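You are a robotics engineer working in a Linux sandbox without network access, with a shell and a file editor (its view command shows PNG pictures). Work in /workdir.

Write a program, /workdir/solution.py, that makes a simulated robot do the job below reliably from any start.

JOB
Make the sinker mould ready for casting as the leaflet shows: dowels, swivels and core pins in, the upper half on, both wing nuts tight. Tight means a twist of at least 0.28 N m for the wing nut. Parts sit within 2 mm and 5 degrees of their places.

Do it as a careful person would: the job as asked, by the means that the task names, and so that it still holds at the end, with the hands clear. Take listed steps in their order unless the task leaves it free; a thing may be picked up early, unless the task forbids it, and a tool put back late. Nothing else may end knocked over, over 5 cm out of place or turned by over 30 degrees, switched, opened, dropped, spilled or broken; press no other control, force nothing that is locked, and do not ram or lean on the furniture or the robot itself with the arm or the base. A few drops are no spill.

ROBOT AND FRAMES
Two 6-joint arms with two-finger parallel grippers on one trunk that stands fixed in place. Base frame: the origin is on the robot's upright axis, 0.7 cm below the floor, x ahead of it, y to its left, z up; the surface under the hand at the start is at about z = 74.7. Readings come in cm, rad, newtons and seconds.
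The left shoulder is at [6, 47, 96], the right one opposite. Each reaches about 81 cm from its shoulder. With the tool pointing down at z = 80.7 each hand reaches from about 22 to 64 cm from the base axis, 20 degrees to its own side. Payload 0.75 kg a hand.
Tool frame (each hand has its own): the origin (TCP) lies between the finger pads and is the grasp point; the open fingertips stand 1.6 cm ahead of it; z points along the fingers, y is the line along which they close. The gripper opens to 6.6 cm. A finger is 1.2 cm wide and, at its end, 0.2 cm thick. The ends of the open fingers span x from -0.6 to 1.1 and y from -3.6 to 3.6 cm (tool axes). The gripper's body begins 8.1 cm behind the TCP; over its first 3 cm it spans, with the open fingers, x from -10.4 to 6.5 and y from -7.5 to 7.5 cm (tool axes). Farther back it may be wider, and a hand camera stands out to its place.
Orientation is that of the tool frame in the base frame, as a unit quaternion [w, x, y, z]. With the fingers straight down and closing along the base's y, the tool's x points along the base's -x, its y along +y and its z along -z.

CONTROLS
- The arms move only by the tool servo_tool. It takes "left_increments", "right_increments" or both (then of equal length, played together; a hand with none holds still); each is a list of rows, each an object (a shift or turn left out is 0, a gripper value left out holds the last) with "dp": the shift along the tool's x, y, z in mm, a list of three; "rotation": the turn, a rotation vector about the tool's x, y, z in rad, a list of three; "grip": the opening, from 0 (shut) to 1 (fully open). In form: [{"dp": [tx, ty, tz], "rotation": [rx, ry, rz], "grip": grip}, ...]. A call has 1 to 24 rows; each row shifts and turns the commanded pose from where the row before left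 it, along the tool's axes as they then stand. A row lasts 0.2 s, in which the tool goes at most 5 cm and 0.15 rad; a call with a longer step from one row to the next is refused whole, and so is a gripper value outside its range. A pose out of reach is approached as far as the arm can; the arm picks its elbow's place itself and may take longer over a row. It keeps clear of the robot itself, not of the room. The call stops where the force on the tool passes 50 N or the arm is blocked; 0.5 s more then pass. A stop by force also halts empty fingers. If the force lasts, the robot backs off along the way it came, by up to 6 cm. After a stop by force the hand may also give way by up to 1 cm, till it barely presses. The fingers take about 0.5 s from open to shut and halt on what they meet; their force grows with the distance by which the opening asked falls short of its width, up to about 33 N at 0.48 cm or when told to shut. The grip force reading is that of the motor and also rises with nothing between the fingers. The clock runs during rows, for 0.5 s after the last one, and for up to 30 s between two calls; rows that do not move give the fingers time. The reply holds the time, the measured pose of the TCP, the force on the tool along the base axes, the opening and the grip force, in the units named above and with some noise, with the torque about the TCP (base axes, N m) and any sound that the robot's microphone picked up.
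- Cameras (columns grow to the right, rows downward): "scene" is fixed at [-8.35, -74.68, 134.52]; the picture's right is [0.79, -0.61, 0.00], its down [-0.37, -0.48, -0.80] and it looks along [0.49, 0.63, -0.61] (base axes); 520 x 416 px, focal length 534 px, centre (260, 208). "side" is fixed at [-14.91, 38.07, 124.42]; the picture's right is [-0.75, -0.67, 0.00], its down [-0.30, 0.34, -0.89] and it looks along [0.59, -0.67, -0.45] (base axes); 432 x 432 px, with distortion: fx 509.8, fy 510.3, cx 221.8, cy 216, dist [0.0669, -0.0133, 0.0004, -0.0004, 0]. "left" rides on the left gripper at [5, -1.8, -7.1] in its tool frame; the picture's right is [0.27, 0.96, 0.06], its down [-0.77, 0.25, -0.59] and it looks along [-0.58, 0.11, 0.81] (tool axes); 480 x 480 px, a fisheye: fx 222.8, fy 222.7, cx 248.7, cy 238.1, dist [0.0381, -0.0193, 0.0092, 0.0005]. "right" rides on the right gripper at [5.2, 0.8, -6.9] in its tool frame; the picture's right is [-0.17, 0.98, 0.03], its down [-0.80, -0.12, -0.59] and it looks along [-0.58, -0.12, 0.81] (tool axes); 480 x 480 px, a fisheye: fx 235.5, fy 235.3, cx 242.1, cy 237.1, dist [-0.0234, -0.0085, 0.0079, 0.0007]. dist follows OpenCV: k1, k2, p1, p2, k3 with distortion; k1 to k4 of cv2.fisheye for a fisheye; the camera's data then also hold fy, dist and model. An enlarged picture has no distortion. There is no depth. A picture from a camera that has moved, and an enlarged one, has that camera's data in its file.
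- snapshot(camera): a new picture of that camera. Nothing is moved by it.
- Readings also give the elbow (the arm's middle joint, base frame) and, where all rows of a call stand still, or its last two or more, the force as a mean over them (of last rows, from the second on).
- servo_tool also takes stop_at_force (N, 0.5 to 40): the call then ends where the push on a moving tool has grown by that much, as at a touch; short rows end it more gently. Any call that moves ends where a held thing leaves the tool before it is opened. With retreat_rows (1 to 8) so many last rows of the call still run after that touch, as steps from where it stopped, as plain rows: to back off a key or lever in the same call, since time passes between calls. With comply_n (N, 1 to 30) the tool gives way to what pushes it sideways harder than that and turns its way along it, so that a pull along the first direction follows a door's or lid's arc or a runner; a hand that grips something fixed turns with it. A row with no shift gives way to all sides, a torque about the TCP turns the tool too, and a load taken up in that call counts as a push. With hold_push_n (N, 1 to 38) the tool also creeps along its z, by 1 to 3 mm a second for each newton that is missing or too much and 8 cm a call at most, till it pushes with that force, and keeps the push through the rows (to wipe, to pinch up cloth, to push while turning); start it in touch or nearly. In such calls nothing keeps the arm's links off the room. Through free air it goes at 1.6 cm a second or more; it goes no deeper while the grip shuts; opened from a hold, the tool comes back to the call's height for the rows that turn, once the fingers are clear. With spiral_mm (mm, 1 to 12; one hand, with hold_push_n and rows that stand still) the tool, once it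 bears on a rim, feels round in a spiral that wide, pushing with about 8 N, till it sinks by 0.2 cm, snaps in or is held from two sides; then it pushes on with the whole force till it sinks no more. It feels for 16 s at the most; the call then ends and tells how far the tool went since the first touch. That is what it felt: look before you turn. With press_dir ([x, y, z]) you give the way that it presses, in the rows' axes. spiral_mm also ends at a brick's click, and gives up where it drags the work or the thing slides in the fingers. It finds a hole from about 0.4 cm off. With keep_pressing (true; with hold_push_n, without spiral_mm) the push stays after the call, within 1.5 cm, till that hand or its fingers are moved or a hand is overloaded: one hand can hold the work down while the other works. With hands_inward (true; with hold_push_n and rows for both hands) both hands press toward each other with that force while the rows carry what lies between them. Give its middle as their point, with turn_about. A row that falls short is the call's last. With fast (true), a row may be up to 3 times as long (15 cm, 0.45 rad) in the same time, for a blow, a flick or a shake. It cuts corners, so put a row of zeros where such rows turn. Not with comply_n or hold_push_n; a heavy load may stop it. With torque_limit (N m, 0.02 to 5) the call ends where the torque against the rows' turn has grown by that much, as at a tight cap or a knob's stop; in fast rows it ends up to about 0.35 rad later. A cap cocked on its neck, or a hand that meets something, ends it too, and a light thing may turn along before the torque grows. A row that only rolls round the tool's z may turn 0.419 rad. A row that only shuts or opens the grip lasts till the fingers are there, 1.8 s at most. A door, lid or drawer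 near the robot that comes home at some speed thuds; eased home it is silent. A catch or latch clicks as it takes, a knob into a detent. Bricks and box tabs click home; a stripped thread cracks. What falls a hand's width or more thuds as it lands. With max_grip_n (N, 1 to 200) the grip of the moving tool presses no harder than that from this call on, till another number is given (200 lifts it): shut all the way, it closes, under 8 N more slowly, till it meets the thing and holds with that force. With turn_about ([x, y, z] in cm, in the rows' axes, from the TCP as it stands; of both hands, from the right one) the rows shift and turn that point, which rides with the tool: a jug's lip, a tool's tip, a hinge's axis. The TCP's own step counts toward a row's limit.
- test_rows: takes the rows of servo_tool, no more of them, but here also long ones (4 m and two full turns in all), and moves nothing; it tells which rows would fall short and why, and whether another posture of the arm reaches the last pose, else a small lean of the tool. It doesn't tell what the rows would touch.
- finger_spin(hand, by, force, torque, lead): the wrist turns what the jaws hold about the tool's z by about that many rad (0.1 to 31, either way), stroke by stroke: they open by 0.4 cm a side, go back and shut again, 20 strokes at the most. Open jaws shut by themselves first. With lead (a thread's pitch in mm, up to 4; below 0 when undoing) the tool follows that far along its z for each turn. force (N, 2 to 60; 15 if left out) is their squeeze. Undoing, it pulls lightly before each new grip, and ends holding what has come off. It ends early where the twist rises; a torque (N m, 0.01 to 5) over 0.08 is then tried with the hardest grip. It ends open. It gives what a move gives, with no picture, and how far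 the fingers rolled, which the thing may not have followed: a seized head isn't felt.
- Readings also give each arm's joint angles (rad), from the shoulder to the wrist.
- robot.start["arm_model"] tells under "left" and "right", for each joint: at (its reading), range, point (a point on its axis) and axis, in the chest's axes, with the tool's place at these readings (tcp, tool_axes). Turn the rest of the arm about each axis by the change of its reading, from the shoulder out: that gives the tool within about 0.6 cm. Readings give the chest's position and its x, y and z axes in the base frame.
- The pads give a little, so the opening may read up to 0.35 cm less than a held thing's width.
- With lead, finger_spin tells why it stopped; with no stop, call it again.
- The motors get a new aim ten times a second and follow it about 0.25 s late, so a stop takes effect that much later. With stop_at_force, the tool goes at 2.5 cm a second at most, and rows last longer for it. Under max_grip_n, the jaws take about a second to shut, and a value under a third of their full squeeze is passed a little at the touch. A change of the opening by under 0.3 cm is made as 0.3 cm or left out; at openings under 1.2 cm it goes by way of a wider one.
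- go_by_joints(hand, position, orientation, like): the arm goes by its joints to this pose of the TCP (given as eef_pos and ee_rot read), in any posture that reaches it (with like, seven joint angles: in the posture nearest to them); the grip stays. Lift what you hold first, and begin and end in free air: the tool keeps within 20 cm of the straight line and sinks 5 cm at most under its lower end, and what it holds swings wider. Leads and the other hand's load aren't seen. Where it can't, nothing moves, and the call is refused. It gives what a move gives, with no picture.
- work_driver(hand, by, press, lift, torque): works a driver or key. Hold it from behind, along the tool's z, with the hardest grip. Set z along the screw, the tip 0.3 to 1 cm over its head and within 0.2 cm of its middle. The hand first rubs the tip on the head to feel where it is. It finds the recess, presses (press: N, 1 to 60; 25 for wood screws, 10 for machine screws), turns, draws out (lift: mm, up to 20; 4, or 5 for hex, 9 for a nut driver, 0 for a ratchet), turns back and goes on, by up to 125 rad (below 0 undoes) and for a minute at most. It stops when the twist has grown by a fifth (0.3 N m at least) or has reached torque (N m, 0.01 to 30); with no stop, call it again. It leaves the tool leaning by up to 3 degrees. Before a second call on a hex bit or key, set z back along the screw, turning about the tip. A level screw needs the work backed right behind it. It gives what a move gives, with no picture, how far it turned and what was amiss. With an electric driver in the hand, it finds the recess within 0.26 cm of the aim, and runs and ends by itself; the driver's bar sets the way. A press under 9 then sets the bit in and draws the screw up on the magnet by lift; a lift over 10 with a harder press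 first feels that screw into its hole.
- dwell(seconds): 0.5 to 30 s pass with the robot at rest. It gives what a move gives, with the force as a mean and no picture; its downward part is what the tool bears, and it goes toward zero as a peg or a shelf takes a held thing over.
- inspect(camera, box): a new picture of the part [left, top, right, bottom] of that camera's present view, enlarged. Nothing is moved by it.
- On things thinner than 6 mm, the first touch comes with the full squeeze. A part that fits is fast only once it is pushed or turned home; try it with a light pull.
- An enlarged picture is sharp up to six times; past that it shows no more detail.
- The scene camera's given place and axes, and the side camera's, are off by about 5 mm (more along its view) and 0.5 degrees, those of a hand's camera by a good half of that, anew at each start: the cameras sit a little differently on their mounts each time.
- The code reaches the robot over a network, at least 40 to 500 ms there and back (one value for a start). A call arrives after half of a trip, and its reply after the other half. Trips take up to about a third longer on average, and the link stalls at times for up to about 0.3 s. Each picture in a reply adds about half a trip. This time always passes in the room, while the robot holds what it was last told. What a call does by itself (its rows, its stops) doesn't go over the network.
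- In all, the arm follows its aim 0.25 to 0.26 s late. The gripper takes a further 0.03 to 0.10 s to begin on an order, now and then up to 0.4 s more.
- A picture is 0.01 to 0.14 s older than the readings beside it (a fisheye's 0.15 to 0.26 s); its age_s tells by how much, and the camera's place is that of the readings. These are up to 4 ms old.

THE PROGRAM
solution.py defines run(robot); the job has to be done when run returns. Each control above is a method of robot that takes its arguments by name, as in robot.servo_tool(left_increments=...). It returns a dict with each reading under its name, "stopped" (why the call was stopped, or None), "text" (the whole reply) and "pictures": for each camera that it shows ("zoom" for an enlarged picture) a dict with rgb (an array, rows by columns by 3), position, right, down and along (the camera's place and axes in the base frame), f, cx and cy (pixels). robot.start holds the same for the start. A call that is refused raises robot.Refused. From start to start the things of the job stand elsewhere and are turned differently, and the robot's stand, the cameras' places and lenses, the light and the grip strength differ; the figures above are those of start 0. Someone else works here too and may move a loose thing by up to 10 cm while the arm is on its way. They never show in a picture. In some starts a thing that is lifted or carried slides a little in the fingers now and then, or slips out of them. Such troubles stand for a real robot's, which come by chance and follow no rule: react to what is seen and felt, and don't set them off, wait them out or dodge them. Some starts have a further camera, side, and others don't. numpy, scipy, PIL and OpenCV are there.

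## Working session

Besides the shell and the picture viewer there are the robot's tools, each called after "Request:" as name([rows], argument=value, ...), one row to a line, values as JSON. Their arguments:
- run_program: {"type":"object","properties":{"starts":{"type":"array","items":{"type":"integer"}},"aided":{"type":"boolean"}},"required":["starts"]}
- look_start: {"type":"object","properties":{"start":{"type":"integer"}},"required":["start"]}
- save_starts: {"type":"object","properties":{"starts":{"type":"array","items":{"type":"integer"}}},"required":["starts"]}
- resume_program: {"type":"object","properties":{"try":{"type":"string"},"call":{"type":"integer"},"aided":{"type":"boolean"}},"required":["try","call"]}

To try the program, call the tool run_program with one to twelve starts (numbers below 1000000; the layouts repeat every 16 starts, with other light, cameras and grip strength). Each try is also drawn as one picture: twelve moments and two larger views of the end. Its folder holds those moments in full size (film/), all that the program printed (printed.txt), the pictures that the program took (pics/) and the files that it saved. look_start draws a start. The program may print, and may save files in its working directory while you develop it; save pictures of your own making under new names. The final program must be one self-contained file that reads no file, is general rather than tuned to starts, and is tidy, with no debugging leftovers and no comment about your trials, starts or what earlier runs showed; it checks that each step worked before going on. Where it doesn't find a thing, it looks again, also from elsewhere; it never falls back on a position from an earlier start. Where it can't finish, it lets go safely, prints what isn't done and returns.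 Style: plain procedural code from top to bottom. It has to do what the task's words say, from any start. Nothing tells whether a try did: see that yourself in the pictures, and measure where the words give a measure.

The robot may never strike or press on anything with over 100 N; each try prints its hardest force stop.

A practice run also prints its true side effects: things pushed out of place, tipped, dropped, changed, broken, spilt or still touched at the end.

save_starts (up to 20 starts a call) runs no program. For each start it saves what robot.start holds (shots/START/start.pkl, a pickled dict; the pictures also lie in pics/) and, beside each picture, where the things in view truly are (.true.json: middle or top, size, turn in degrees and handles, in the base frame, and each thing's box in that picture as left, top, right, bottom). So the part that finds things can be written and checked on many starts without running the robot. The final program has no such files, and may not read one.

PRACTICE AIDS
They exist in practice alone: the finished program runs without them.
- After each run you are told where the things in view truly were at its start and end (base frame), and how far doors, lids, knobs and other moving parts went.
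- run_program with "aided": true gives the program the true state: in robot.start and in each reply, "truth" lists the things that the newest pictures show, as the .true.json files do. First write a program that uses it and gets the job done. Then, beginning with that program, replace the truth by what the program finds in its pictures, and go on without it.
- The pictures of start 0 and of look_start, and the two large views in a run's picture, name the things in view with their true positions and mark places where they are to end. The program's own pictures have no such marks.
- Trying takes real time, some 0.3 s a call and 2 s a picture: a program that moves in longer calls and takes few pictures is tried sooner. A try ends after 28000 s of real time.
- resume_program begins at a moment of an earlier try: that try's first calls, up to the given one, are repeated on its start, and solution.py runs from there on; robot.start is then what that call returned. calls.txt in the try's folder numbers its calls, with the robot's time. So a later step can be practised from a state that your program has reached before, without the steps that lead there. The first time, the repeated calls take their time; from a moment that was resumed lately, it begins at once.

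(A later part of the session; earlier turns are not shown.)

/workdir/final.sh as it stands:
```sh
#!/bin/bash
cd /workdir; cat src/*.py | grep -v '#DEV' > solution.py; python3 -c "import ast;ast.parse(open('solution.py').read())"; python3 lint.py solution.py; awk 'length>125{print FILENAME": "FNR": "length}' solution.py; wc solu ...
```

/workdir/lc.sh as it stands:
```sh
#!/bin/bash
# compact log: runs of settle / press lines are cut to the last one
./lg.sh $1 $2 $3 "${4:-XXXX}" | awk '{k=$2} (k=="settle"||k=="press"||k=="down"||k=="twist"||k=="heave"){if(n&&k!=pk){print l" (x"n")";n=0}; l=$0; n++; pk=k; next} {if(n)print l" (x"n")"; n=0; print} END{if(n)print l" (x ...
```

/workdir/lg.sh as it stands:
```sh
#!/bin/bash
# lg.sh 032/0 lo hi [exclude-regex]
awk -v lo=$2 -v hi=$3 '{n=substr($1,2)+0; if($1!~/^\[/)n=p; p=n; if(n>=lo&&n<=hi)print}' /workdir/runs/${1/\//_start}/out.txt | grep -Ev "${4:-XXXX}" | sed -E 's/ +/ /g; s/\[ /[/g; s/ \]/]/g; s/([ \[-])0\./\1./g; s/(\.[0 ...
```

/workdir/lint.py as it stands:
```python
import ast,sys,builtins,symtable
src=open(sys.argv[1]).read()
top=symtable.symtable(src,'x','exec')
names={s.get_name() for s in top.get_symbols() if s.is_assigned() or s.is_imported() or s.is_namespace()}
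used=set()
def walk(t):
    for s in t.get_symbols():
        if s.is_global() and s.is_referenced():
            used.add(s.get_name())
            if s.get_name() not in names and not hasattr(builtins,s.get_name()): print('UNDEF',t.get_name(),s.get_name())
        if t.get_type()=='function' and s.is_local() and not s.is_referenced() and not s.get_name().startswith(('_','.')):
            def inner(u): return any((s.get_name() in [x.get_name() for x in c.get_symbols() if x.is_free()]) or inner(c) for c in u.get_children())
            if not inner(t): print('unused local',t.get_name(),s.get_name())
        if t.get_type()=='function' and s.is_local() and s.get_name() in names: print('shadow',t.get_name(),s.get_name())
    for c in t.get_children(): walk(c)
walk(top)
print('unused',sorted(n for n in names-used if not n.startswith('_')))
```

Request:
resume_program(try="049_start39", call=661, aided=true)

```text
start 39: the program ran to its end; ended at 1853 s after 167 calls; force stops 0; side effects: none; picture: runs/053_start39/film.png
truly, at the start (base frame, cm): upper mould half middle [46.9, 3.9, 74.1], turned 94.0 degrees; black dowel pin middle [31.9, -35.3, 74.7], turned 159.0 degrees; black dowel pin middle [43.3, -26.1, 75.3], turned 73.0 degrees; brass swivel middle [30.0, -24.1, 73.6], turned -149.0 degrees; brass swivel middle [32.6, -3.3, 73.6], turned -69.0 degrees; brass swivel middle [38.5, -52.4, 73.6], turned 16.0 degrees; red core pin middle [35.1, -19.4, 73.8], turned 149.0 degrees; red core pin middle [30.6, -61.7, 73.8], turned 139.0 degrees; wing nut middle [40.4, -10.8, 74.2], turned 61.0 degrees; wing nut middle [59.3, -15.5, 74.2], turned 83.0 degrees; dowel block middle [45.3, -43.3, 73.8], turned -147.0 degrees; leaflet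 middle [74.7, -26.7, 86.4], turned -106.0 degrees; silver thumb nut middle [55.1, 34.0, 74.0], turned -162.0 degrees
truly, at the end (base frame, cm): upper mould half middle [47.8, -23.2, 77.0], turned -105.0 degrees; brass swivel middle [45.8, -22.7, 76.1], turned -105.0 degrees; brass swivel middle [47.4, -16.8, 76.1], turned -105.0 degrees; brass swivel middle [44.2, -28.6, 76.1], turned 75.0 degrees; red core pin middle [46.8, -19.8, 76.0], turned -105.0 degrees; red core pin middle [45.2, -25.7, 76.0], turned -105.0 degrees; wing nut middle [45.4, -31.9, 79.0], turned -101.0 degrees; wing nut middle [50.1, -14.6, 79.0], turned -92.0 degrees; dowel block middle [45.3, -43.3, 73.8], turned -147.0 degrees; silver thumb nut middle [55.1, 34.0, 74.0], turned -162.0 degrees; red hook tin middle [18.6, -70.0, 74.0], turned -118.0 degrees; washer rest middle [64.9, 51.2, 73.8], turned -78.0 degrees; silver thumb nut middle [62.8, 31.3, 74.0], turned -79.0 degrees; blue jig pack middle [31.7, -79.5, 74.0], turned -28.0 degrees
The mould is ready for casting.
```

```bash
cd /workdir && ./lc.sh 053/39 0 900 "convey|settle|rolled| nut \[[-.]|back" | head -60
```

```text
[661] restored /workdir/runs/052_start39/ck_661_win.pkl .0
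[663] nut [. . 3.041] 0 .0
[665] nut [. . 3.041] 0 .0
[667] mould [-.026 .052 .055 -. .001 -.] .61
[667] Mishap: the wing nut is not on its stud
[669] candidate wing nut .82
[671] PLAN wing nut right .02 final 1.74 [.62 .91 1.01 -.11 1.27 1.61] [.6 .82 1.12 .07 1.16 -.75] [-9.2 .]
[680] gripped 1.6 1.74 [.036 -.001 -.01] [.013 -.05 .004 -.006 -.003 .006]
[682] held [-.005 -.013 -.025 -.005 -.01 -.004] .94 .94 1.6 w [.011 -.006 .026] (T [51.2 -16.6 81.5] -56.0 1)
[685] held [.061 .032 .054 -. .002 -.022] .9 .9 1.55 w [.055 -.032 -.06] (T [50.2 -14.4 82.5] 77.0 1)
[686] mould [-.027 .051 .001 -.001 . -.] .87
[698] press 4 [.083 -.021 .12] 2.89 [-6.2 -4.6 9.4] (x1)
[699] rub [.024 .003 .004 -. .004 .016] 2.894 [-6.0 -4.5 5.3]
[769] STOP torque grew by the amount asked
[770] twist 2.941 [.234 -.035 -.315] [2. 1.4 4.4 -.08 .17 .48] .48 2.36 (x1)
[771] STOP held thing left the tool
[782] STOP torque grew by the amount asked
[784] twist .0 [.335 .386 -.094] [-3.4 -3.8 7.6 .08 -.08 .65] .63 2.44 (x2)
[786] STOP held thing left the tool
[793] FALSE []
[795] FALSE []
[797] candidate wing nut .54
[801] mould [-.02 .027 .051 -. . -.] .84
[801] candidate wing nut .5
[805] mould [-.015 .011 .053 -. -. -.] .84
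[805] candidate wing nut .54
[807] seen wing nut [2.429 -2.432 2.789] [.622 .389 . -. . .003] .18
[809] mould [.004 .043 .026 -. -. .] .82
[809] pinpoint wing nut [1.807 -2.821 2.789] [. . . . . .] .0 0 (T [45.4 -31.9 79.0] -101.0 0)
[809] FALSE []
[811] FALSE []
[813] FALSE []
[815] candidate wing nut .63
[817] seen wing nut [5.28 -2.168 1.902] [-.152 .144 . . . -.038] .18
[819] mould [-.012 .054 .06 -. -.001 -.001] .84
[819] pinpoint wing nut [5.432 -2.312 1.902] [. . . . . .] .0 0 (T [45.4 -31.9 79.0] -101.0 0)
[819] candidate wing nut .56
[821] seen wing nut [5.928 -2.065 1.902] [.512 .265 . . .001 .056] .2
[823] mould [.002 .044 .037 -. -.001 -.001] .84
[823] pinpoint wing nut [5.416 -2.33 1.902] [. . . . . .] .0 0 (T [45.4 -31.9 79.0] -101.0 0)
[823] candidate wing nut .52
[825] seen wing nut [5.102 -2.68 2.789] [-.774 .239 -. -.003 -.001 .051] .23
[827] mould [-.006 .026 .014 -. -. -.001] .75
[827] pinpoint wing nut [5.876 -2.919 2.789] [. . . . . .] .0 0 (T [45.4 -31.9 79.0] -101.0 0)
[827] FALSE []
[827] The mould is ready for casting.
[828] real 267 cpu 37
```

```bash
cd /workdir && ./final.sh | tail -8 && cp solution.py bak/final_054.py && cp -r src bak/src_054 && grep -n "print\|import\|open(" solution.py
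```

```text
unused local pair_up lifting
shadow outline x
shadow outline y
shadow outline z
unused local dowel_top arm
unused local dowel_top first
unused ['run']
 1825 11693 87771 solution.py
7:from contextlib import suppress
8:from types import SimpleNamespace
10:import cv2
11:import numpy as np
12:from scipy.optimize import least_squares, linear_sum_assignment
13:from scipy.spatial.transform import Rotation
1798:            print('Mishap:', trouble)
1819:        print('The mould is ready for casting.')
1821:        print('Not done:', trouble)
```

Request:
run_program(starts=[112,113,114,115,116,117,118,119,120,121,122,123])

```text
start 112: the program ran to its end; ended at 1496 s after 755 calls; force stops 0; side effects: none; picture: runs/054_start112/film.png
truly, at the start (base frame, cm): upper mould half middle [39.0, 8.0, 75.5], turned 17.0 degrees; black dowel pin middle [32.4, -3.9, 76.1], turned -64.0 degrees; black dowel pin middle [45.1, -43.2, 76.1], turned -10.0 degrees; brass swivel middle [32.4, -8.0, 75.1], turned 121.0 degrees; brass swivel middle [39.0, 2.5, 75.1], turned -68.0 degrees; brass swivel middle [44.6, -25.8, 75.1], turned 66.0 degrees; red core pin middle [40.9, -30.7, 75.3], turned -97.0 degrees; red core pin middle [33.3, -47.1, 75.3], turned 170.0 degrees; wing nut middle [33.0, -12.7, 75.6], turned 6.0 degrees; wing nut middle [36.2, -41.1, 75.6], turned 156.0 degrees; dowel block middle [47.8, -33.5, 75.3], turned -137.0 degrees; leaflet middle [68.4, -22.9, 87.9], turned -88.0 degrees
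truly, at the end (base frame, cm): upper mould half middle [45.9, -12.5, 78.1], turned -93.0 degrees; black dowel pin middle [47.3, -19.4, 77.4], turned -138.0 degrees; black dowel pin middle [48.0, -5.8, 77.4], turned -115.0 degrees; brass swivel middle [43.8, -17.9, 77.3], turned -93.0 degrees; brass swivel middle [44.4, -7.0, 77.3], turned -93.0 degrees; brass swivel middle [44.2, -12.4, 77.3], turned 87.0 degrees; red core pin middle [44.4, -9.7, 77.3], turned -93.0 degrees; red core pin middle [44.1, -15.2, 77.3], turned -93.0 degrees; wing nut middle [46.3, -4.5, 79.9], turned 58.0 degrees; wing nut middle [45.5, -20.5, 79.9], turned -121.0 degrees; silver thumb nut middle [42.3, 46.3, 75.6], turned -74.0 degrees; silver thumb nut middle [48.7, 45.4, 75.6], turned -74.0 degrees; dowel block middle [47.8, -33.5, 75.3], turned -137.0 degrees; red hook tin middle [36.9, -66.7, 75.5], turned -58.0 degrees; washer rest middle [51.9, 60.5, 75.3], turned -93.0 degrees; blue jig pack middle [48.3, -68.7, 75.5], turned -37.0 degrees
truly, parts that move: white postal box right front ear turns from 90 (shut) to 0 (open) degrees: -0 at the start, -0 to -0 on the way, -0 at the end
The mould is ready for casting.

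start 113: the program ran to its end; ended at 1514 s after 712 calls; force stops 1, the hardest at 55 N; side effects: none; picture: runs/054_start113/film.png
truly, at the start (base frame, cm): upper mould half middle [46.9, 29.6, 75.5], turned -49.0 degrees; black dowel pin middle [37.5, -16.1, 76.0], turned -177.0 degrees; black dowel pin middle [29.5, 25.8, 76.0], turned -149.0 degrees; brass swivel middle [32.1, 15.1, 75.0], turned -137.0 degrees; brass swivel middle [34.5, 8.6, 75.0], turned 48.0 degrees; brass swivel middle [52.8, 9.9, 75.0], turned -31.0 degrees; red core pin middle [32.1, -15.1, 75.3], turned 118.0 degrees; red core pin middle [51.7, -22.4, 75.3], turned -15.0 degrees; wing nut middle [42.8, -25.5, 75.6], turned 86.0 degrees; wing nut middle [31.8, -8.7, 75.6], turned -87.0 degrees; dowel block middle [48.2, -13.0, 75.3], turned -70.0 degrees; leaflet middle [67.2, 0.5, 87.8], turned -92.0 degrees
truly, at the end (base frame, cm): upper mould half middle [43.9, 6.7, 78.2], turned -90.0 degrees; black dowel pin middle [45.7, -0.4, 77.4], turned -135.0 degrees; black dowel pin middle [45.7, 13.9, 77.4], turned 105.0 degrees; brass swivel middle [41.9, 12.4, 77.3], turned 90.0 degrees; brass swivel middle [42.0, 6.8, 77.3], turned -90.0 degrees; brass swivel middle [42.0, 1.1, 77.3], turned -90.0 degrees; red core pin middle [42.0, 3.9, 77.3], turned -89.0 degrees; red core pin middle [42.0, 9.6, 77.3], turned -89.0 degrees; wing nut middle [43.8, -1.5, 80.1], turned 36.0 degrees; wing nut middle [43.8, 15.1, 80.1], turned -114.0 degrees; blue jig pack middle [41.8, -42.8, 75.4], turned -36.0 degrees; red hook tin middle [28.4, -53.6, 75.4], turned -67.0 degrees; silver thumb nut middle [36.9, 64.6, 75.5], turned -116.0 degrees; silver thumb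 nut middle [43.2, 62.9, 75.5], turned -52.0 degrees; white postal box inner wall middle [44.9, -64.5, 74.7], turned to -0.0 degrees (shut 90.0, open 0.0); white postal box right front ear middle [32.4, -69.5, 74.7], turned to -0.0 degrees (shut 90.0, open 0.0)
truly, parts that move: white postal box inner wall turns from 90 (shut) to 0 (open) degrees: -0 at the start, -0 to -0 on the way, -0 at the end; white postal box right front ear turns from 90 (shut) to 0 (open) degrees: -0 at the start, -0 to -0 on the way, -0 at the end; white postal box wall top turns from 90 (shut) to 0 (open) degrees: -0 at the start, -0 to -0 on the way, -0 at the end; white postal box front wall turns from 90 (shut) to 0 (open) degrees: -0 at the start, -0 to -0 on the way, -0 at the end
Mishap: stopped in row 6 (right hand): the force on the tool passed its limit at 55 N (the readings are from after the stop); the commanded pose is now the measured one
The mould is ready for casting.

start 114: the program ran to its end; ended at 1532 s after 731 calls; force stops 0; side effects: none; picture: runs/054_start114/film.png
truly, at the start (base frame, cm): upper mould half middle [48.6, 26.4, 75.4], turned -140.0 degrees; black dowel pin middle [60.7, 3.3, 76.1], turned 48.0 degrees; black dowel pin middle [34.4, 0.8, 76.1], turned -138.0 degrees; brass swivel middle [34.1, 14.8, 74.9], turned 138.0 degrees; brass swivel middle [36.3, -2.9, 74.9], turned -79.0 degrees; brass swivel middle [32.8, -14.5, 74.9], turned -60.0 degrees; red core pin middle [35.3, -29.4, 75.2], turned 178.0 degrees; red core pin middle [45.3, -14.0, 75.2], turned 77.0 degrees; wing nut middle [42.5, 5.2, 75.5], turned -115.0 degrees; wing nut middle [38.2, 2.2, 75.5], turned 166.0 degrees; dowel block middle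 [54.6, -18.6, 75.2], turned -125.0 degrees
truly, at the end (base frame, cm): upper mould half middle [50.0, 1.5, 78.4], turned -86.0 degrees; black dowel pin middle [52.6, -6.1, 77.6], turned 49.0 degrees; black dowel pin middle [51.4, 9.4, 77.6], turned -93.0 degrees; brass swivel middle [47.5, 7.5, 77.4], turned 94.0 degrees; brass swivel middle [48.0, 1.4, 77.4], turned -86.0 degrees; brass swivel middle [48.4, -4.8, 77.4], turned 94.0 degrees; red core pin middle [47.9, 4.5, 77.4], turned -86.0 degrees; red core pin middle [48.2, -1.7, 77.4], turned -86.0 degrees; wing nut middle [49.3, 10.6, 80.4], turned -69.0 degrees; wing nut middle [50.6, -7.5, 80.4], turned -82.0 degrees; silver thumb nut middle [39.1, 57.2, 75.4], turned -86.0 degrees; silver thumb nut middle [46.0, 58.7, 75.4], turned -89.0 degrees; red hook tin middle [45.8, -58.9, 75.3], turned -36.0 degrees; blue jig pack middle [50.4, -50.6, 75.3], turned -37.0 degrees; white postal box inner wall middle [50.7, -65.9, 74.6], turned to -0.0 degrees (shut 90.0, open 0.0); white postal box right front ear middle [39.6, -73.4, 74.6], turned to -0.0 degrees (shut 90.0, open 0.0)
truly, parts that move: white postal box inner wall turns from 90 (shut) to 0 (open) degrees: -0 at the start, -0 to -0 on the way, -0 at the end; white postal box right front ear turns from 90 (shut) to 0 (open) degrees: -0 at the start, -0 to -0 on the way, -0 at the end; white postal box wall top turns from 90 (shut) to 0 (open) degrees: -0 at the start, -0 to -0 on the way, -0 at the end; white postal box front wall turns from 90 (shut) to 0 (open) degrees: -0 at the start, -0 to -0 on the way, -0 at the end
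The mould is ready for casting.

start 115: the program ran to its end; ended at 2028 s after 1011 calls; force stops 0; side effects: none; picture: runs/054_start115/film.png
truly, at the start (base frame, cm): upper mould half middle [52.2, 28.9, 74.5], turned 14.0 degrees; black dowel pin middle [54.2, -8.2, 75.6], turned -140.0 degrees; black dowel pin middle [44.9, 7.4, 75.1], turned -118.0 degrees; brass swivel middle [46.0, 14.1, 74.0], turned 4.0 degrees; brass swivel middle [37.8, 19.4, 74.0], turned -158.0 degrees; brass swivel middle [59.4, 16.4, 74.0], turned 116.0 degrees; red core pin middle [46.1, -17.3, 74.3], turned 97.0 degrees; red core pin middle [67.1, -31.4, 74.3], turned -178.0 degrees; wing nut middle [40.9, -4.4, 74.6], turned 148.0 degrees; wing nut middle [42.4, -10.8, 74.6], turned 57.0 degrees; dowel block middle [58.9, -17.6, 74.3], turned -92.0 degrees
truly, at the end (base frame, cm): upper mould half middle [56.7, 2.1, 77.2], turned -97.0 degrees; black dowel pin middle [57.8, -5.3, 76.4], turned 159.0 degrees; black dowel pin middle [59.4, 8.9, 76.4], turned -175.0 degrees; brass swivel middle [55.6, 7.9, 76.3], turned 83.0 degrees; brass swivel middle [55.0, 2.2, 76.3], turned 83.0 degrees; brass swivel middle [54.1, -3.4, 76.3], turned 82.0 degrees; red core pin middle [54.7, -0.6, 76.3], turned -96.0 degrees; red core pin middle [55.3, 5.1, 76.3], turned -96.0 degrees; wing nut middle [57.7, 10.3, 79.1], turned 76.0 degrees; wing nut middle [55.8, -6.3, 79.1], turned -20.0 degrees; red hook tin middle [35.2, -54.5, 74.4], turned -110.0 degrees; blue jig pack middle [50.1, -48.6, 74.4], turned -51.0 degrees; white postal box inner wall middle [45.3, -64.4, 73.7], turned to -0.0 degrees (shut 90.0, open 0.0); white postal box right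 front ear middle [33.0, -69.8, 73.7], turned to -0.0 degrees (shut 90.0, open 0.0); white postal box wall top middle [44.9, -67.6, 73.7], turned to -0.0 degrees (shut 90.0, open 0.0); silver thumb nut middle [58.2, 60.0, 74.5], turned -135.0 degrees
truly, parts that move: white postal box inner wall turns from 90 (shut) to 0 (open) degrees: -0 at the start, -0 to -0 on the way, -0 at the end; white postal box right front ear turns from 90 (shut) to 0 (open) degrees: -0 at the start, -0 to -0 on the way, -0 at the end; white postal box wall top turns from 90 (shut) to 0 (open) degrees: -0 at the start, -0 to -0 on the way, -0 at the end; white postal box front wall turns from 90 (shut) to 0 (open) degrees: -0 at the start, -0 to -0 on the way, -0 at the end
The mould is ready for casting.

start 116: the program ran to its end; ended at 1615 s after 778 calls; force stops 0; side effects: none; picture: runs/054_start116/film.png
truly, at the start (base frame, cm): upper mould half middle [42.2, 12.6, 75.6], turned 2.0 degrees; black dowel pin middle [28.5, 4.1, 76.2], turned 68.0 degrees; black dowel pin middle [48.0, -12.4, 76.8], turned 20.0 degrees; brass swivel middle [57.3, -9.1, 75.2], turned -16.0 degrees; brass swivel middle [36.8, -25.2, 75.2], turned -114.0 degrees; brass swivel middle [49.1, -31.2, 75.2], turned -14.0 degrees; red core pin middle [31.3, -2.0, 75.4], turned 27.0 degrees; red core pin middle [37.1, -15.6, 75.4], turned 164.0 degrees; wing nut middle [42.9, 0.3, 75.7], turned -80.0 degrees; wing nut middle [43.9, -8.9, 75.7], turned 122.0 degrees; dowel block middle [54.3, -25.6, 75.4], turned -30.0 degrees; silver thumb nut middle [42.2, 48.4, 75.7], turned -49.0 degrees
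truly, at the end (base frame, cm): upper mould half middle [51.1, -7.2, 78.5], turned -87.0 degrees; black dowel pin middle [52.5, 0.2, 77.7], turned 138.0 degrees; black dowel pin middle [53.4, -14.5, 77.7], turned 48.0 degrees; brass swivel middle [48.9, -1.5, 77.5], turned -87.0 degrees; brass swivel middle [49.4, -13.2, 77.5], turned -87.0 degrees; brass swivel middle [49.0, -7.3, 77.5], turned -87.0 degrees; red core pin middle [49.5, -10.3, 77.6], turned -87.0 degrees; red core pin middle [49.1, -4.4, 77.5], turned -87.0 degrees; wing nut middle [50.5, 1.3, 80.4], turned -171.0 degrees; wing nut middle [51.5, -15.8, 80.4], turned 0.0 degrees; silver thumb nut middle [42.2, 48.4, 75.7], turned -49.0 degrees; silver thumb nut middle [47.3, 50.5, 75.7], turned -123.0 degrees; red hook tin middle [40.6, -59.8, 75.6], turned -140.0 degrees; blue jig pack middle [50.4, -58.1, 75.6], turned -57.0 degrees; washer rest middle [53.9, 61.9, 75.4], turned -140.0 degrees; dowel block middle [54.3, -25.6, 75.4], turned -30.0 degrees
truly, parts that move: white postal box inner wall turns from 90 (shut) to 0 (open) degrees: -0 at the start, -0 to -0 on the way, -0 at the end; white postal box wall top turns from 90 (shut) to 0 (open) degrees: -0 at the start, -0 to -0 on the way, -0 at the end; white postal box right front ear turns from 90 (shut) to 0 (open) degrees: -0 at the start, -0 to -0 on the way, -0 at the end
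Mishap: the swivel is not where it was
The mould is ready for casting.

start 117: the program ran to its end; ended at 1577 s after 781 calls; force stops 0; side effects: none; picture: runs/054_start117/film.png
truly, at the start (base frame, cm): upper mould half middle [43.0, 20.7, 75.5], turned 6.0 degrees; black dowel pin middle [38.8, -2.2, 76.1], turned 74.0 degrees; black dowel pin middle [45.6, -11.8, 76.1], turned 77.0 degrees; brass swivel middle [57.2, 6.7, 75.1], turned 128.0 degrees; brass swivel middle [29.7, 13.6, 75.1], turned 80.0 degrees; brass swivel middle [27.3, -0.2, 75.1], turned -55.0 degrees; red core pin middle [36.5, -31.1, 75.3], turned -159.0 degrees; red core pin middle [35.7, -11.1, 75.3], turned 135.0 degrees; wing nut middle [31.2, 3.8, 75.6], turned -134.0 degrees; wing nut middle [52.2, 13.8, 75.6], turned 131.0 degrees; dowel block middle [52.5, -17.9, 75.3], turned -76.0 degrees
truly, at the end (base frame, cm): upper mould half middle [48.7, 1.9, 78.2], turned -87.0 degrees; black dowel pin middle [50.1, 8.9, 77.4], turned 109.0 degrees; black dowel pin middle [51.0, -4.9, 77.4], turned 109.0 degrees; brass swivel middle [47.0, 1.8, 77.3], turned 94.0 degrees; brass swivel middle [46.6, 7.3, 77.3], turned 92.0 degrees; brass swivel middle [47.3, -3.7, 77.3], turned -87.0 degrees; red core pin middle [46.9, 4.6, 77.3], turned -86.0 degrees; red core pin middle [47.3, -0.9, 77.3], turned -86.0 degrees; wing nut middle [49.3, -6.2, 80.0], turned -112.0 degrees; wing nut middle [48.3, 10.0, 80.0], turned 132.0 degrees; silver thumb nut middle [38.6, 59.6, 75.6], turned -67.0 degrees; red hook tin middle [41.5, -59.3, 75.6], turned -93.0 degrees; silver thumb nut middle [46.0, 58.6, 75.6], turned -131.0 degrees; blue jig pack middle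 [57.5, -50.1, 75.5], turned 59.0 degrees; white postal box inner wall middle [49.1, -65.6, 74.8], turned to -0.0 degrees (shut 90.0, open 0.0); white postal box right front ear middle [38.0, -73.0, 74.8], turned to -0.0 degrees (shut 90.0, open 0.0)
truly, parts that move: white postal box inner wall turns from 90 (shut) to 0 (open) degrees: -0 at the start, -0 to -0 on the way, -0 at the end; white postal box wall top turns from 90 (shut) to 0 (open) degrees: -0 at the start, -0 to -0 on the way, -0 at the end; white postal box right front ear turns from 90 (shut) to 0 (open) degrees: -0 at the start, -0 to -0 on the way, -0 at the end; white postal box front wall turns from 90 (shut) to 0 (open) degrees: -0 at the start, -0 to -0 on the way, -0 at the end
The mould is ready for casting.

start 118: the program ran to its end; ended at 1496 s after 748 calls; force stops 0; side effects: none; picture: runs/054_start118/film.png
truly, at the start (base frame, cm): upper mould half middle [46.8, 10.3, 74.2], turned -11.0 degrees; black dowel pin middle [41.9, -12.9, 74.8], turned -3.0 degrees; black dowel pin middle [60.3, -28.9, 74.8], turned 151.0 degrees; brass swivel middle [58.2, -22.2, 73.7], turned 140.0 degrees; brass swivel middle [28.4, -21.2, 73.7], turned -73.0 degrees; brass swivel middle [61.2, -35.7, 73.7], turned -136.0 degrees; red core pin middle [44.7, -7.7, 74.0], turned -115.0 degrees; red core pin middle [38.0, -19.0, 74.0], turned -131.0 degrees; wing nut middle [31.0, -5.4, 74.3], turned -104.0 degrees; wing nut middle [30.3, -16.6, 74.3], turned 163.0 degrees; dowel block middle [51.5, -31.0, 74.0], turned -53.0 degrees; red hook tin middle [25.1, -57.6, 74.1], turned -57.0 degrees
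truly, at the end (base frame, cm): upper mould half middle [53.7, -10.7, 77.1], turned -104.0 degrees; black dowel pin middle [53.8, -18.5, 76.3], turned -139.0 degrees; black dowel pin middle [57.5, -3.9, 76.3], turned 121.0 degrees; brass swivel middle [51.8, -10.2, 76.2], turned -104.0 degrees; brass swivel middle [50.4, -16.1, 76.2], turned 76.0 degrees; brass swivel middle [53.3, -4.4, 76.2], turned -104.0 degrees; red core pin middle [51.2, -13.2, 76.2], turned -104.0 degrees; red core pin middle [52.7, -7.4, 76.2], turned -103.0 degrees; wing nut middle [51.6, -19.3, 79.1], turned 126.0 degrees; wing nut middle [55.9, -2.2, 79.1], turned -44.0 degrees; red hook tin middle [25.1, -57.6, 74.1], turned -57.0 degrees; blue jig pack middle [34.7, -69.2, 74.1], turned 21.0 degrees; dowel block middle [51.5, -31.0, 74.0], turned -53.0 degrees; silver thumb nut middle [60.3, 45.6, 74.3], turned -154.0 degrees; silver thumb nut middle [67.2, 44.3, 74.3], turned -99.0 degrees; white postal box right front ear middle [26.3, -81.2, 73.4], turned to -0.0 degrees (shut 90.0, open 0.0)
truly, parts that move: white postal box right front ear turns from 90 (shut) to 0 (open) degrees: -0 at the start, -0 to -0 on the way, -0 at the end
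The mould is ready for casting.

start 119: the program ran to its end; ended at 1496 s after 735 calls; force stops 0; side effects: none; picture: runs/054_start119/film.png
truly, at the start (base frame, cm): upper mould half middle [46.9, 3.9, 74.1], turned 94.0 degrees; black dowel pin middle [31.9, -35.3, 74.7], turned 159.0 degrees; black dowel pin middle [43.4, -26.1, 75.3], turned 74.0 degrees; brass swivel middle [30.0, -24.1, 73.6], turned -149.0 degrees; brass swivel middle [32.6, -3.3, 73.6], turned -69.0 degrees; brass swivel middle [38.5, -52.4, 73.6], turned 16.0 degrees; red core pin middle [35.1, -19.4, 73.8], turned 149.0 degrees; red core pin middle [30.6, -61.7, 73.8], turned 139.0 degrees; wing nut middle [40.4, -10.8, 74.2], turned 61.0 degrees; wing nut middle [59.3, -15.5, 74.2], turned 83.0 degrees; dowel block middle [45.3, -43.3, 73.8], turned -147.0 degrees; leaflet middle [74.7, -26.7, 86.4], turned -106.0 degrees; silver thumb nut middle [55.1, 34.0, 74.0], turned -162.0 degrees; silver thumb nut middle [62.8, 31.3, 74.0], turned -79.0 degrees
truly, at the end (base frame, cm): upper mould half middle [47.8, -23.2, 77.0], turned -105.0 degrees; black dowel pin middle [47.7, -31.2, 76.2], turned 127.0 degrees; black dowel pin middle [51.7, -16.3, 76.2], turned 45.0 degrees; brass swivel middle [45.8, -22.7, 76.1], turned -105.0 degrees; brass swivel middle [47.4, -16.8, 76.1], turned 75.0 degrees; brass swivel middle [44.2, -28.6, 76.1], turned 75.0 degrees; red core pin middle [46.7, -19.7, 76.0], turned -105.0 degrees; red core pin middle [45.2, -25.7, 76.0], turned -105.0 degrees; wing nut middle [45.4, -31.9, 79.0], turned -96.0 degrees; wing nut middle [50.1, -14.6, 79.0], turned -96.0 degrees; dowel block middle [45.3, -43.3, 73.8],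 turned -147.0 degrees; silver thumb nut middle [55.1, 34.0, 74.0], turned -162.0 degrees; red hook tin middle [18.6, -70.0, 74.0], turned -118.0 degrees; washer rest middle [64.9, 51.2, 73.8], turned -78.0 degrees; silver thumb nut middle [62.8, 31.3, 74.0], turned -79.0 degrees; blue jig pack middle [31.7, -79.5, 74.0], turned -28.0 degrees
truly, parts that move: white postal box inner wall turns from 90 (shut) to 0 (open) degrees: -0 at the start, -0 to -0 on the way, -0 at the end; white postal box wall top turns from 90 (shut) to 0 (open) degrees: -0 at the start, -0 to -0 on the way, -0 at the end; white postal box front wall turns from 90 (shut) to 0 (open) degrees: -0 at the start, -0 to -0 on the way, -0 at the end
The mould is ready for casting.

start 120: the program ran to its end; ended at 1988 s after 827 calls; force stops 1, the hardest at 53 N; side effects: none; picture: runs/054_start120/film.png
truly, at the start (base frame, cm): upper mould half middle [57.2, 22.7, 74.1], turned -10.0 degrees; black dowel pin middle [41.2, 2.8, 74.7], turned -54.0 degrees; black dowel pin middle [39.8, -5.0, 74.7], turned -135.0 degrees; brass swivel middle [61.2, 4.2, 73.7], turned 158.0 degrees; brass swivel middle [39.4, 10.8, 73.7], turned 14.0 degrees; brass swivel middle [39.8, -8.1, 73.7], turned 73.0 degrees; red core pin middle [31.5, -20.1, 73.9], turned 144.0 degrees; red core pin middle [44.0, -23.0, 73.9], turned -157.0 degrees; wing nut middle [48.6, -14.8, 74.2], turned 76.0 degrees; wing nut middle [42.9, -15.9, 74.2], turned 55.0 degrees; dowel block middle [54.1, -18.5, 74.8], turned -94.0 degrees
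truly, at the end (base frame, cm): upper mould half middle [53.1, 0.3, 76.8], turned -94.0 degrees; black dowel pin middle [55.4, 7.1, 76.1], turned -49.0 degrees; black dowel pin middle [54.3, -6.8, 76.0], turned 164.0 degrees; brass swivel middle [51.2, 0.5, 75.9], turned 85.0 degrees; brass swivel middle [51.6, 6.0, 75.9], turned -93.0 degrees; brass swivel middle [50.7, -5.1, 75.9], turned 85.0 degrees; red core pin middle [51.5, 3.2, 75.9], turned -95.0 degrees; red core pin middle [51.0, -2.3, 75.9], turned -95.0 degrees; wing nut middle [52.4, -7.8, 78.6], turned -109.0 degrees; wing nut middle [53.6, 8.4, 78.6], turned 9.0 degrees; red hook tin middle [31.7, -52.7, 74.1], turned -96.0 degrees; silver thumb nut middle [50.9, 59.4, 74.2], turned -84.0 degrees; blue jig pack middle [54.0, -54.3, 74.1], turned 21.0 degrees; white postal box right front ear middle [40.4, -66.5, 73.4], turned to -0.0 degrees (shut 90.0, open 0.0); white postal box inner wall middle [53.7, -66.3, 73.4], turned to -0.0 degrees (shut 90.0, open 0.0); white postal box wall top middle [52.2, -69.1, 73.4], turned to -0.0 degrees (shut 90.0, open 0.0)
truly, parts that move: white postal box right front ear turns from 90 (shut) to 0 (open) degrees: -0 at the start, -0 to -0 on the way, -0 at the end; white postal box inner wall turns from 90 (shut) to 0 (open) degrees: -0 at the start, -0 to -0 on the way, -0 at the end; white postal box wall top turns from 90 (shut) to 0 (open) degrees: -0 at the start, -0 to -0 on the way, -0 at the end; white postal box right side turns from 90 (shut) to 0 (open) degrees: -0 at the start, -0 to -0 on the way, -0 at the end
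The mould is ready for casting.

start 121: the program ran to its end; ended at 1446 s after 661 calls; force stops 0; side effects: none; picture: runs/054_start121/film.png
truly, at the start (base frame, cm): upper mould half middle [25.4, 33.2, 74.1], turned -58.0 degrees; black dowel pin middle [32.2, -9.0, 74.7], turned 55.0 degrees; black dowel pin middle [49.3, 17.4, 74.7], turned -126.0 degrees; brass swivel middle [51.2, 6.3, 73.6], turned 85.0 degrees; brass swivel middle [36.2, -16.1, 73.6], turned -139.0 degrees; brass swivel middle [36.7, -23.7, 73.6], turned 42.0 degrees; red core pin middle [25.4, 5.9, 73.9], turned -146.0 degrees; red core pin middle [29.2, -18.2, 73.9], turned -84.0 degrees; wing nut middle [23.8, -5.8, 74.2], turned -93.0 degrees; wing nut middle [55.5, -17.1, 74.2], turned 171.0 degrees; dowel block middle [47.7, -9.1, 73.9], turned -133.0 degrees; leaflet middle [65.8, 17.1, 86.5], turned -79.0 degrees; silver thumb nut middle [24.0, 65.2, 74.2], turned -43.0 degrees
truly, at the end (base frame, cm): upper mould half middle [39.8, 10.5, 76.8], turned -76.0 degrees; black dowel pin middle [43.3, 4.1, 76.0], turned -4.0 degrees; black dowel pin middle [39.8, 17.8, 76.0], turned -171.0 degrees; brass swivel middle [36.5, 15.4, 75.9], turned 105.0 degrees; brass swivel middle [39.4, 4.6, 75.9], turned -76.0 degrees; brass swivel middle [38.0, 10.0, 75.9], turned -74.0 degrees; red core pin middle [37.4, 12.8, 75.9], turned -76.0 degrees; red core pin middle [38.8, 7.3, 75.9], turned -76.0 degrees; wing nut middle [37.8, 18.5, 78.6], turned -117.0 degrees; wing nut middle [41.8, 2.5, 78.6], turned -131.0 degrees; red hook tin middle [42.4, -48.9, 74.0], turned -106.0 degrees; silver thumb nut middle [24.0, 65.2, 74.2], turned -43.0 degrees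; blue jig pack middle [55.8, -44.8, 74.1], turned 61.0 degrees; white postal box right front ear middle [48.0, -64.4, 73.4], turned to -0.0 degrees (shut 90.0, open 0.0); silver thumb nut middle [19.6, 65.3, 74.2], turned -102.0 degrees; white postal box right side middle [44.7, -74.7, 73.4], turned to 0.0 degrees (shut 90.0, open 0.0)
truly, parts that move: white postal box right front ear turns from 90 (shut) to 0 (open) degrees: -0 at the start, -0 to -0 on the way, -0 at the end; white postal box right side turns from 90 (shut) to 0 (open) degrees: 0 at the start, 0 to 0 on the way, 0 at the end; white postal box inner wall turns from 90 (shut) to 0 (open) degrees: 0 at the start, 0 to 0 on the way, 0 at the end; white postal box wall top turns from 90 (shut) to 0 (open) degrees: -0 at the start, -0 to -0 on the way, -0 at the end
Mishap: the wing nut has turned
The mould is ready for casting.

start 122: the program ran to its end; ended at 1497 s after 733 calls; force stops 0; side effects: none; picture: runs/054_start122/film.png
truly, at the start (base frame, cm): upper mould half middle [48.8, 24.9, 73.9], turned 74.0 degrees; black dowel pin middle [25.8, -15.2, 74.4], turned 16.0 degrees; black dowel pin middle [47.3, 8.7, 75.0], turned 169.0 degrees; brass swivel middle [56.6, 8.4, 73.4], turned 124.0 degrees; brass swivel middle [43.4, 8.3, 73.4], turned -163.0 degrees; brass swivel middle [38.3, 0.6, 73.4], turned -95.0 degrees; red core pin middle [37.4, -25.6, 73.7], turned 156.0 degrees; red core pin middle [30.9, 8.4, 73.7], turned 20.0 degrees; wing nut middle [39.6, -10.0, 74.0], turned 44.0 degrees; wing nut middle [39.3, 14.2, 74.0], turned -21.0 degrees; dowel block middle [49.9, -17.4, 73.7], turned -78.0 degrees; red hook tin middle [29.4,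 -44.5, 73.9], turned -154.0 degrees; leaflet middle [71.4, -9.5, 86.3], turned -90.0 degrees
truly, at the end (base frame, cm): upper mould half middle [50.3, 2.1, 76.5], turned -99.0 degrees; black dowel pin middle [51.0, -4.9, 75.7], turned 110.0 degrees; black dowel pin middle [53.0, 8.4, 75.7], turned 126.0 degrees; brass swivel middle [48.6, 2.3, 75.6], turned 82.0 degrees; brass swivel middle [49.4, 7.6, 75.6], turned 82.0 degrees; brass swivel middle [47.7, -3.0, 75.6], turned -99.0 degrees; red core pin middle [48.2, -0.3, 75.6], turned -99.0 degrees; red core pin middle [49.0, 5.0, 75.6], turned -98.0 degrees; wing nut middle [49.1, -5.7, 78.2], turned 130.0 degrees; wing nut middle [51.4, 9.8, 78.2], turned 40.0 degrees; red hook tin middle [29.4, -44.5, 73.9], turned -154.0 degrees; blue jig pack middle [37.9, -57.2, 73.9], turned 8.0 degrees; white postal box inner wall middle [36.4, -64.0, 73.2], turned to -0.0 degrees (shut 90.0, open 0.0); white postal box wall top middle [36.0, -67.1, 73.2], turned to -0.0 degrees (shut 90.0, open 0.0); silver thumb nut middle [53.2, 58.6, 74.0], turned -97.0 degrees; white postal box front wall middle [35.5, -70.3, 73.2], turned to -0.0 degrees (shut 90.0, open 0.0)
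truly, parts that move: white postal box inner wall turns from 90 (shut) to 0 (open) degrees: -0 at the start, -0 to -0 on the way, -0 at the end; white postal box wall top turns from 90 (shut) to 0 (open) degrees: -0 at the start, -0 to -0 on the way, -0 at the end; white postal box front wall turns from 90 (shut) to 0 (open) degrees: -0 at the start, -0 to -0 on the way, -0 at the end; white postal box right front ear turns from 90 (shut) to 0 (open) degrees: -0 at the start, -0 to -0 on the way, -0 at the end
Mishap: stopped in row 3 (right hand): the held thing left the tool; the commanded pose is now the measured one
Mishap: the dowel is not home
The mould is ready for casting.

start 123: the program ran to its end; ended at 1543 s after 731 calls; force stops 1, the hardest at 52 N; side effects: none; picture: runs/054_start123/film.png
truly, at the start (base frame, cm): upper mould half middle [39.0, 36.6, 74.9], turned 149.0 degrees; black dowel pin middle [34.3, 16.3, 76.1], turned -10.0 degrees; black dowel pin middle [33.0, -0.2, 75.5], turned -73.0 degrees; brass swivel middle [26.0, -2.7, 74.4], turned -12.0 degrees; brass swivel middle [39.1, -4.1, 74.4], turned 127.0 degrees; brass swivel middle [24.9, 34.7, 74.4], turned 135.0 degrees; red core pin middle [47.9, -18.7, 74.7], turned 167.0 degrees; red core pin middle [38.4, -22.5, 74.7], turned 121.0 degrees; wing nut middle [30.0, 23.6, 75.0], turned 137.0 degrees; wing nut middle [46.0, 11.5, 75.0], turned 82.0 degrees; dowel block middle [47.2, -3.3, 74.7], turned -56.0 degrees; leaflet middle [64.1, 8.1, 87.2], turned -77.0 degrees; red hook tin middle [35.8, -35.2, 74.7], turned -50.0 degrees
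truly, at the end (base frame, cm): upper mould half middle [39.8, 15.2, 77.8], turned -81.0 degrees; black dowel pin middle [40.6, 23.1, 77.0], turned -64.0 degrees; black dowel pin middle [43.1, 8.0, 77.0], turned 22.0 degrees; brass swivel middle [36.9, 20.9, 76.8], turned -81.0 degrees; brass swivel middle [38.0, 14.9, 76.8], turned 100.0 degrees; brass swivel middle [38.9, 8.9, 76.8], turned -81.0 degrees; red core pin middle [37.5, 17.9, 76.8], turned -80.0 degrees; red core pin middle [38.5, 11.9, 76.8], turned -81.0 degrees; wing nut middle [38.4, 24.0, 79.8], turned 99.0 degrees; wing nut middle [41.3, 6.4, 79.8], turned -75.0 degrees; red hook tin middle [35.8, -35.2, 74.7], turned -50.0 degrees; blue jig pack middle [46.9, -44.7, 74.8], turned -17.0 degrees; white postal box inner wall middle [43.0, -58.1, 74.1], turned to -0.0 degrees (shut 90.0, open 0.0); white postal box wall top middle [44.4, -60.9, 74.1], turned to -0.0 degrees (shut 90.0, open 0.0); white postal box front wall middle [45.8, -63.8, 74.1], turned to -0.0 degrees (shut 90.0, open 0.0); white postal box right front ear middle [35.6, -69.2, 74.1], turned to -0.0 degrees (shut 90.0, open 0.0)
truly, parts that move: white postal box inner wall turns from 90 (shut) to 0 (open) degrees: -0 at the start, -0 to -0 on the way, -0 at the end; white postal box wall top turns from 90 (shut) to 0 (open) degrees: -0 at the start, -0 to -0 on the way, -0 at the end; white postal box front wall turns from 90 (shut) to 0 (open) degrees: -0 at the start, -0 to -0 on the way, -0 at the end; white postal box right front ear turns from 90 (shut) to 0 (open) degrees: -0 at the start, -0 to -0 on the way, -0 at the end; white postal box left front ear turns from 90 (shut) to 0 (open) degrees: -0 at the start, -0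 to -0 on the way, -0 at the end
The mould is ready for casting.
```

```bash
cd /workdir && ls runs/054_start112 && ls runs/054_start112/film && ls runs/054_start112/pics | tail -4 && tail -22 runs/054_start112/calls.txt | cut -c1-200; cat tmp/t.py; python3 tmp/t.py 048 | tail -30
```

```text
calls.txt
film
film.png
pics
printed.txt
solution.py
00_0s.png
01_43s.png
02_105s.png
03_157s.png
04_228s.png
05_358s.png
06_500s.png
07_761s.png
08_910s.png
09_1088s.png
10_1338s.png
11_1496s.png
790_zoom.json
790_zoom.png
799_zoom.json
799_zoom.png
734 1459.1 s servo_tool
735 1460.7 s servo_tool
736 1466.1 s servo_tool
737 1469.9 s servo_tool
738 1470.8 s servo_tool
739 1472.2 s servo_tool
740 1472.3 s inspect
741 1474.6 s servo_tool
742 1476.0 s servo_tool
743 1477.6 s servo_tool
744 1480.8 s servo_tool
745 1482.0 s servo_tool
746 1483.2 s servo_tool
747 1484.4 s servo_tool
748 1485.4 s servo_tool
749 1486.4 s servo_tool
750 1487.4 s servo_tool
751 1488.6 s servo_tool
752 1489.6 s servo_tool
753 1490.6 s servo_tool
754 1492.0 s servo_tool
755 1496.0 s servo_tool
import glob,re,sys
for f in sorted(glob.glob(f'runs/{sys.argv[1]}_*/out.txt')):
    o=[];cur=None
    for l in open(f):
        if 'PLAN wing' in l and 'final' in l: o.append('\n   N:')
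        if ' rolled ' in l: o.append('.')
        m=re.search(r' (twist|back) .*\] (\S+) (\S+)$',l)
        if m: o.append((' ' if m[1]=='twist' else ' b')+str(round(float(m[2])*100)))
    print(f[5:-8],''.join(o))
   N:.......... 45 54 76 b24 b1 b1 b-2 b-3 b2
   N:.............. b-5 b1 b-7. 40 56 b21 b3 b0 b5 b-1
048_start39 
   N:.......... 51 b0 b-2 b-6 b-1 b-1. 41 79 b40 b3 b0 b1 b1 b-1
   N:
048_start41 
   N:.......... 3 47 71 b30 b7 b0 b-4 b5 b-3
   N:
   N:.......... 36 40 61 b24 b4 b-4 b2 b0 b-2
048_start42 
   N:........... 35 43 57 b5 b-10 b0 b-3 b-1
   N:........... 37 46 58 b8 b-2 b-2 b-3 b-1
048_start46 
   N:............ 52 33 83 b45 b4 b1 b-1 b-4 b0 b-3
   N:............ b21 b1 b-5. 1 55 b0 b-3 b2 b1 b2
048_start47 
   N:.............. 33 53 71 b19 b-1 b-2 b0 b0 b0
   N:.............. 38 59 b14 b1 b-1 b-6 b-2
048_start51 
   N:
   N:.. 9..... 4.. 5 7.. 7 b-10 b-3 b-2.. 32 41 53 b20 b4 b4 b-1 b1
   N:
   N:.. 12........ 23 b11 b7 b-3 b-1.. 21 47 b13 b7 b5 b-3 b1. 10 b3 b8 b-6. 43 b11 b-4 b3 b-5 b-1
048_start56 
   N:........... 51 65 b19 b1 b-5 b-1 b-1 b-1
   N:........... 21 49 67 b1 b2 b-2 b-1 b-5 b1
048_start60 
   N:
   N:.......... 33 51 b2 b-2 b0 b3 b0. 53 b6 b-2 b-2 b-1 b0
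   N:.......... 4 42 58 b25 b4 b-3 b3 b2
```

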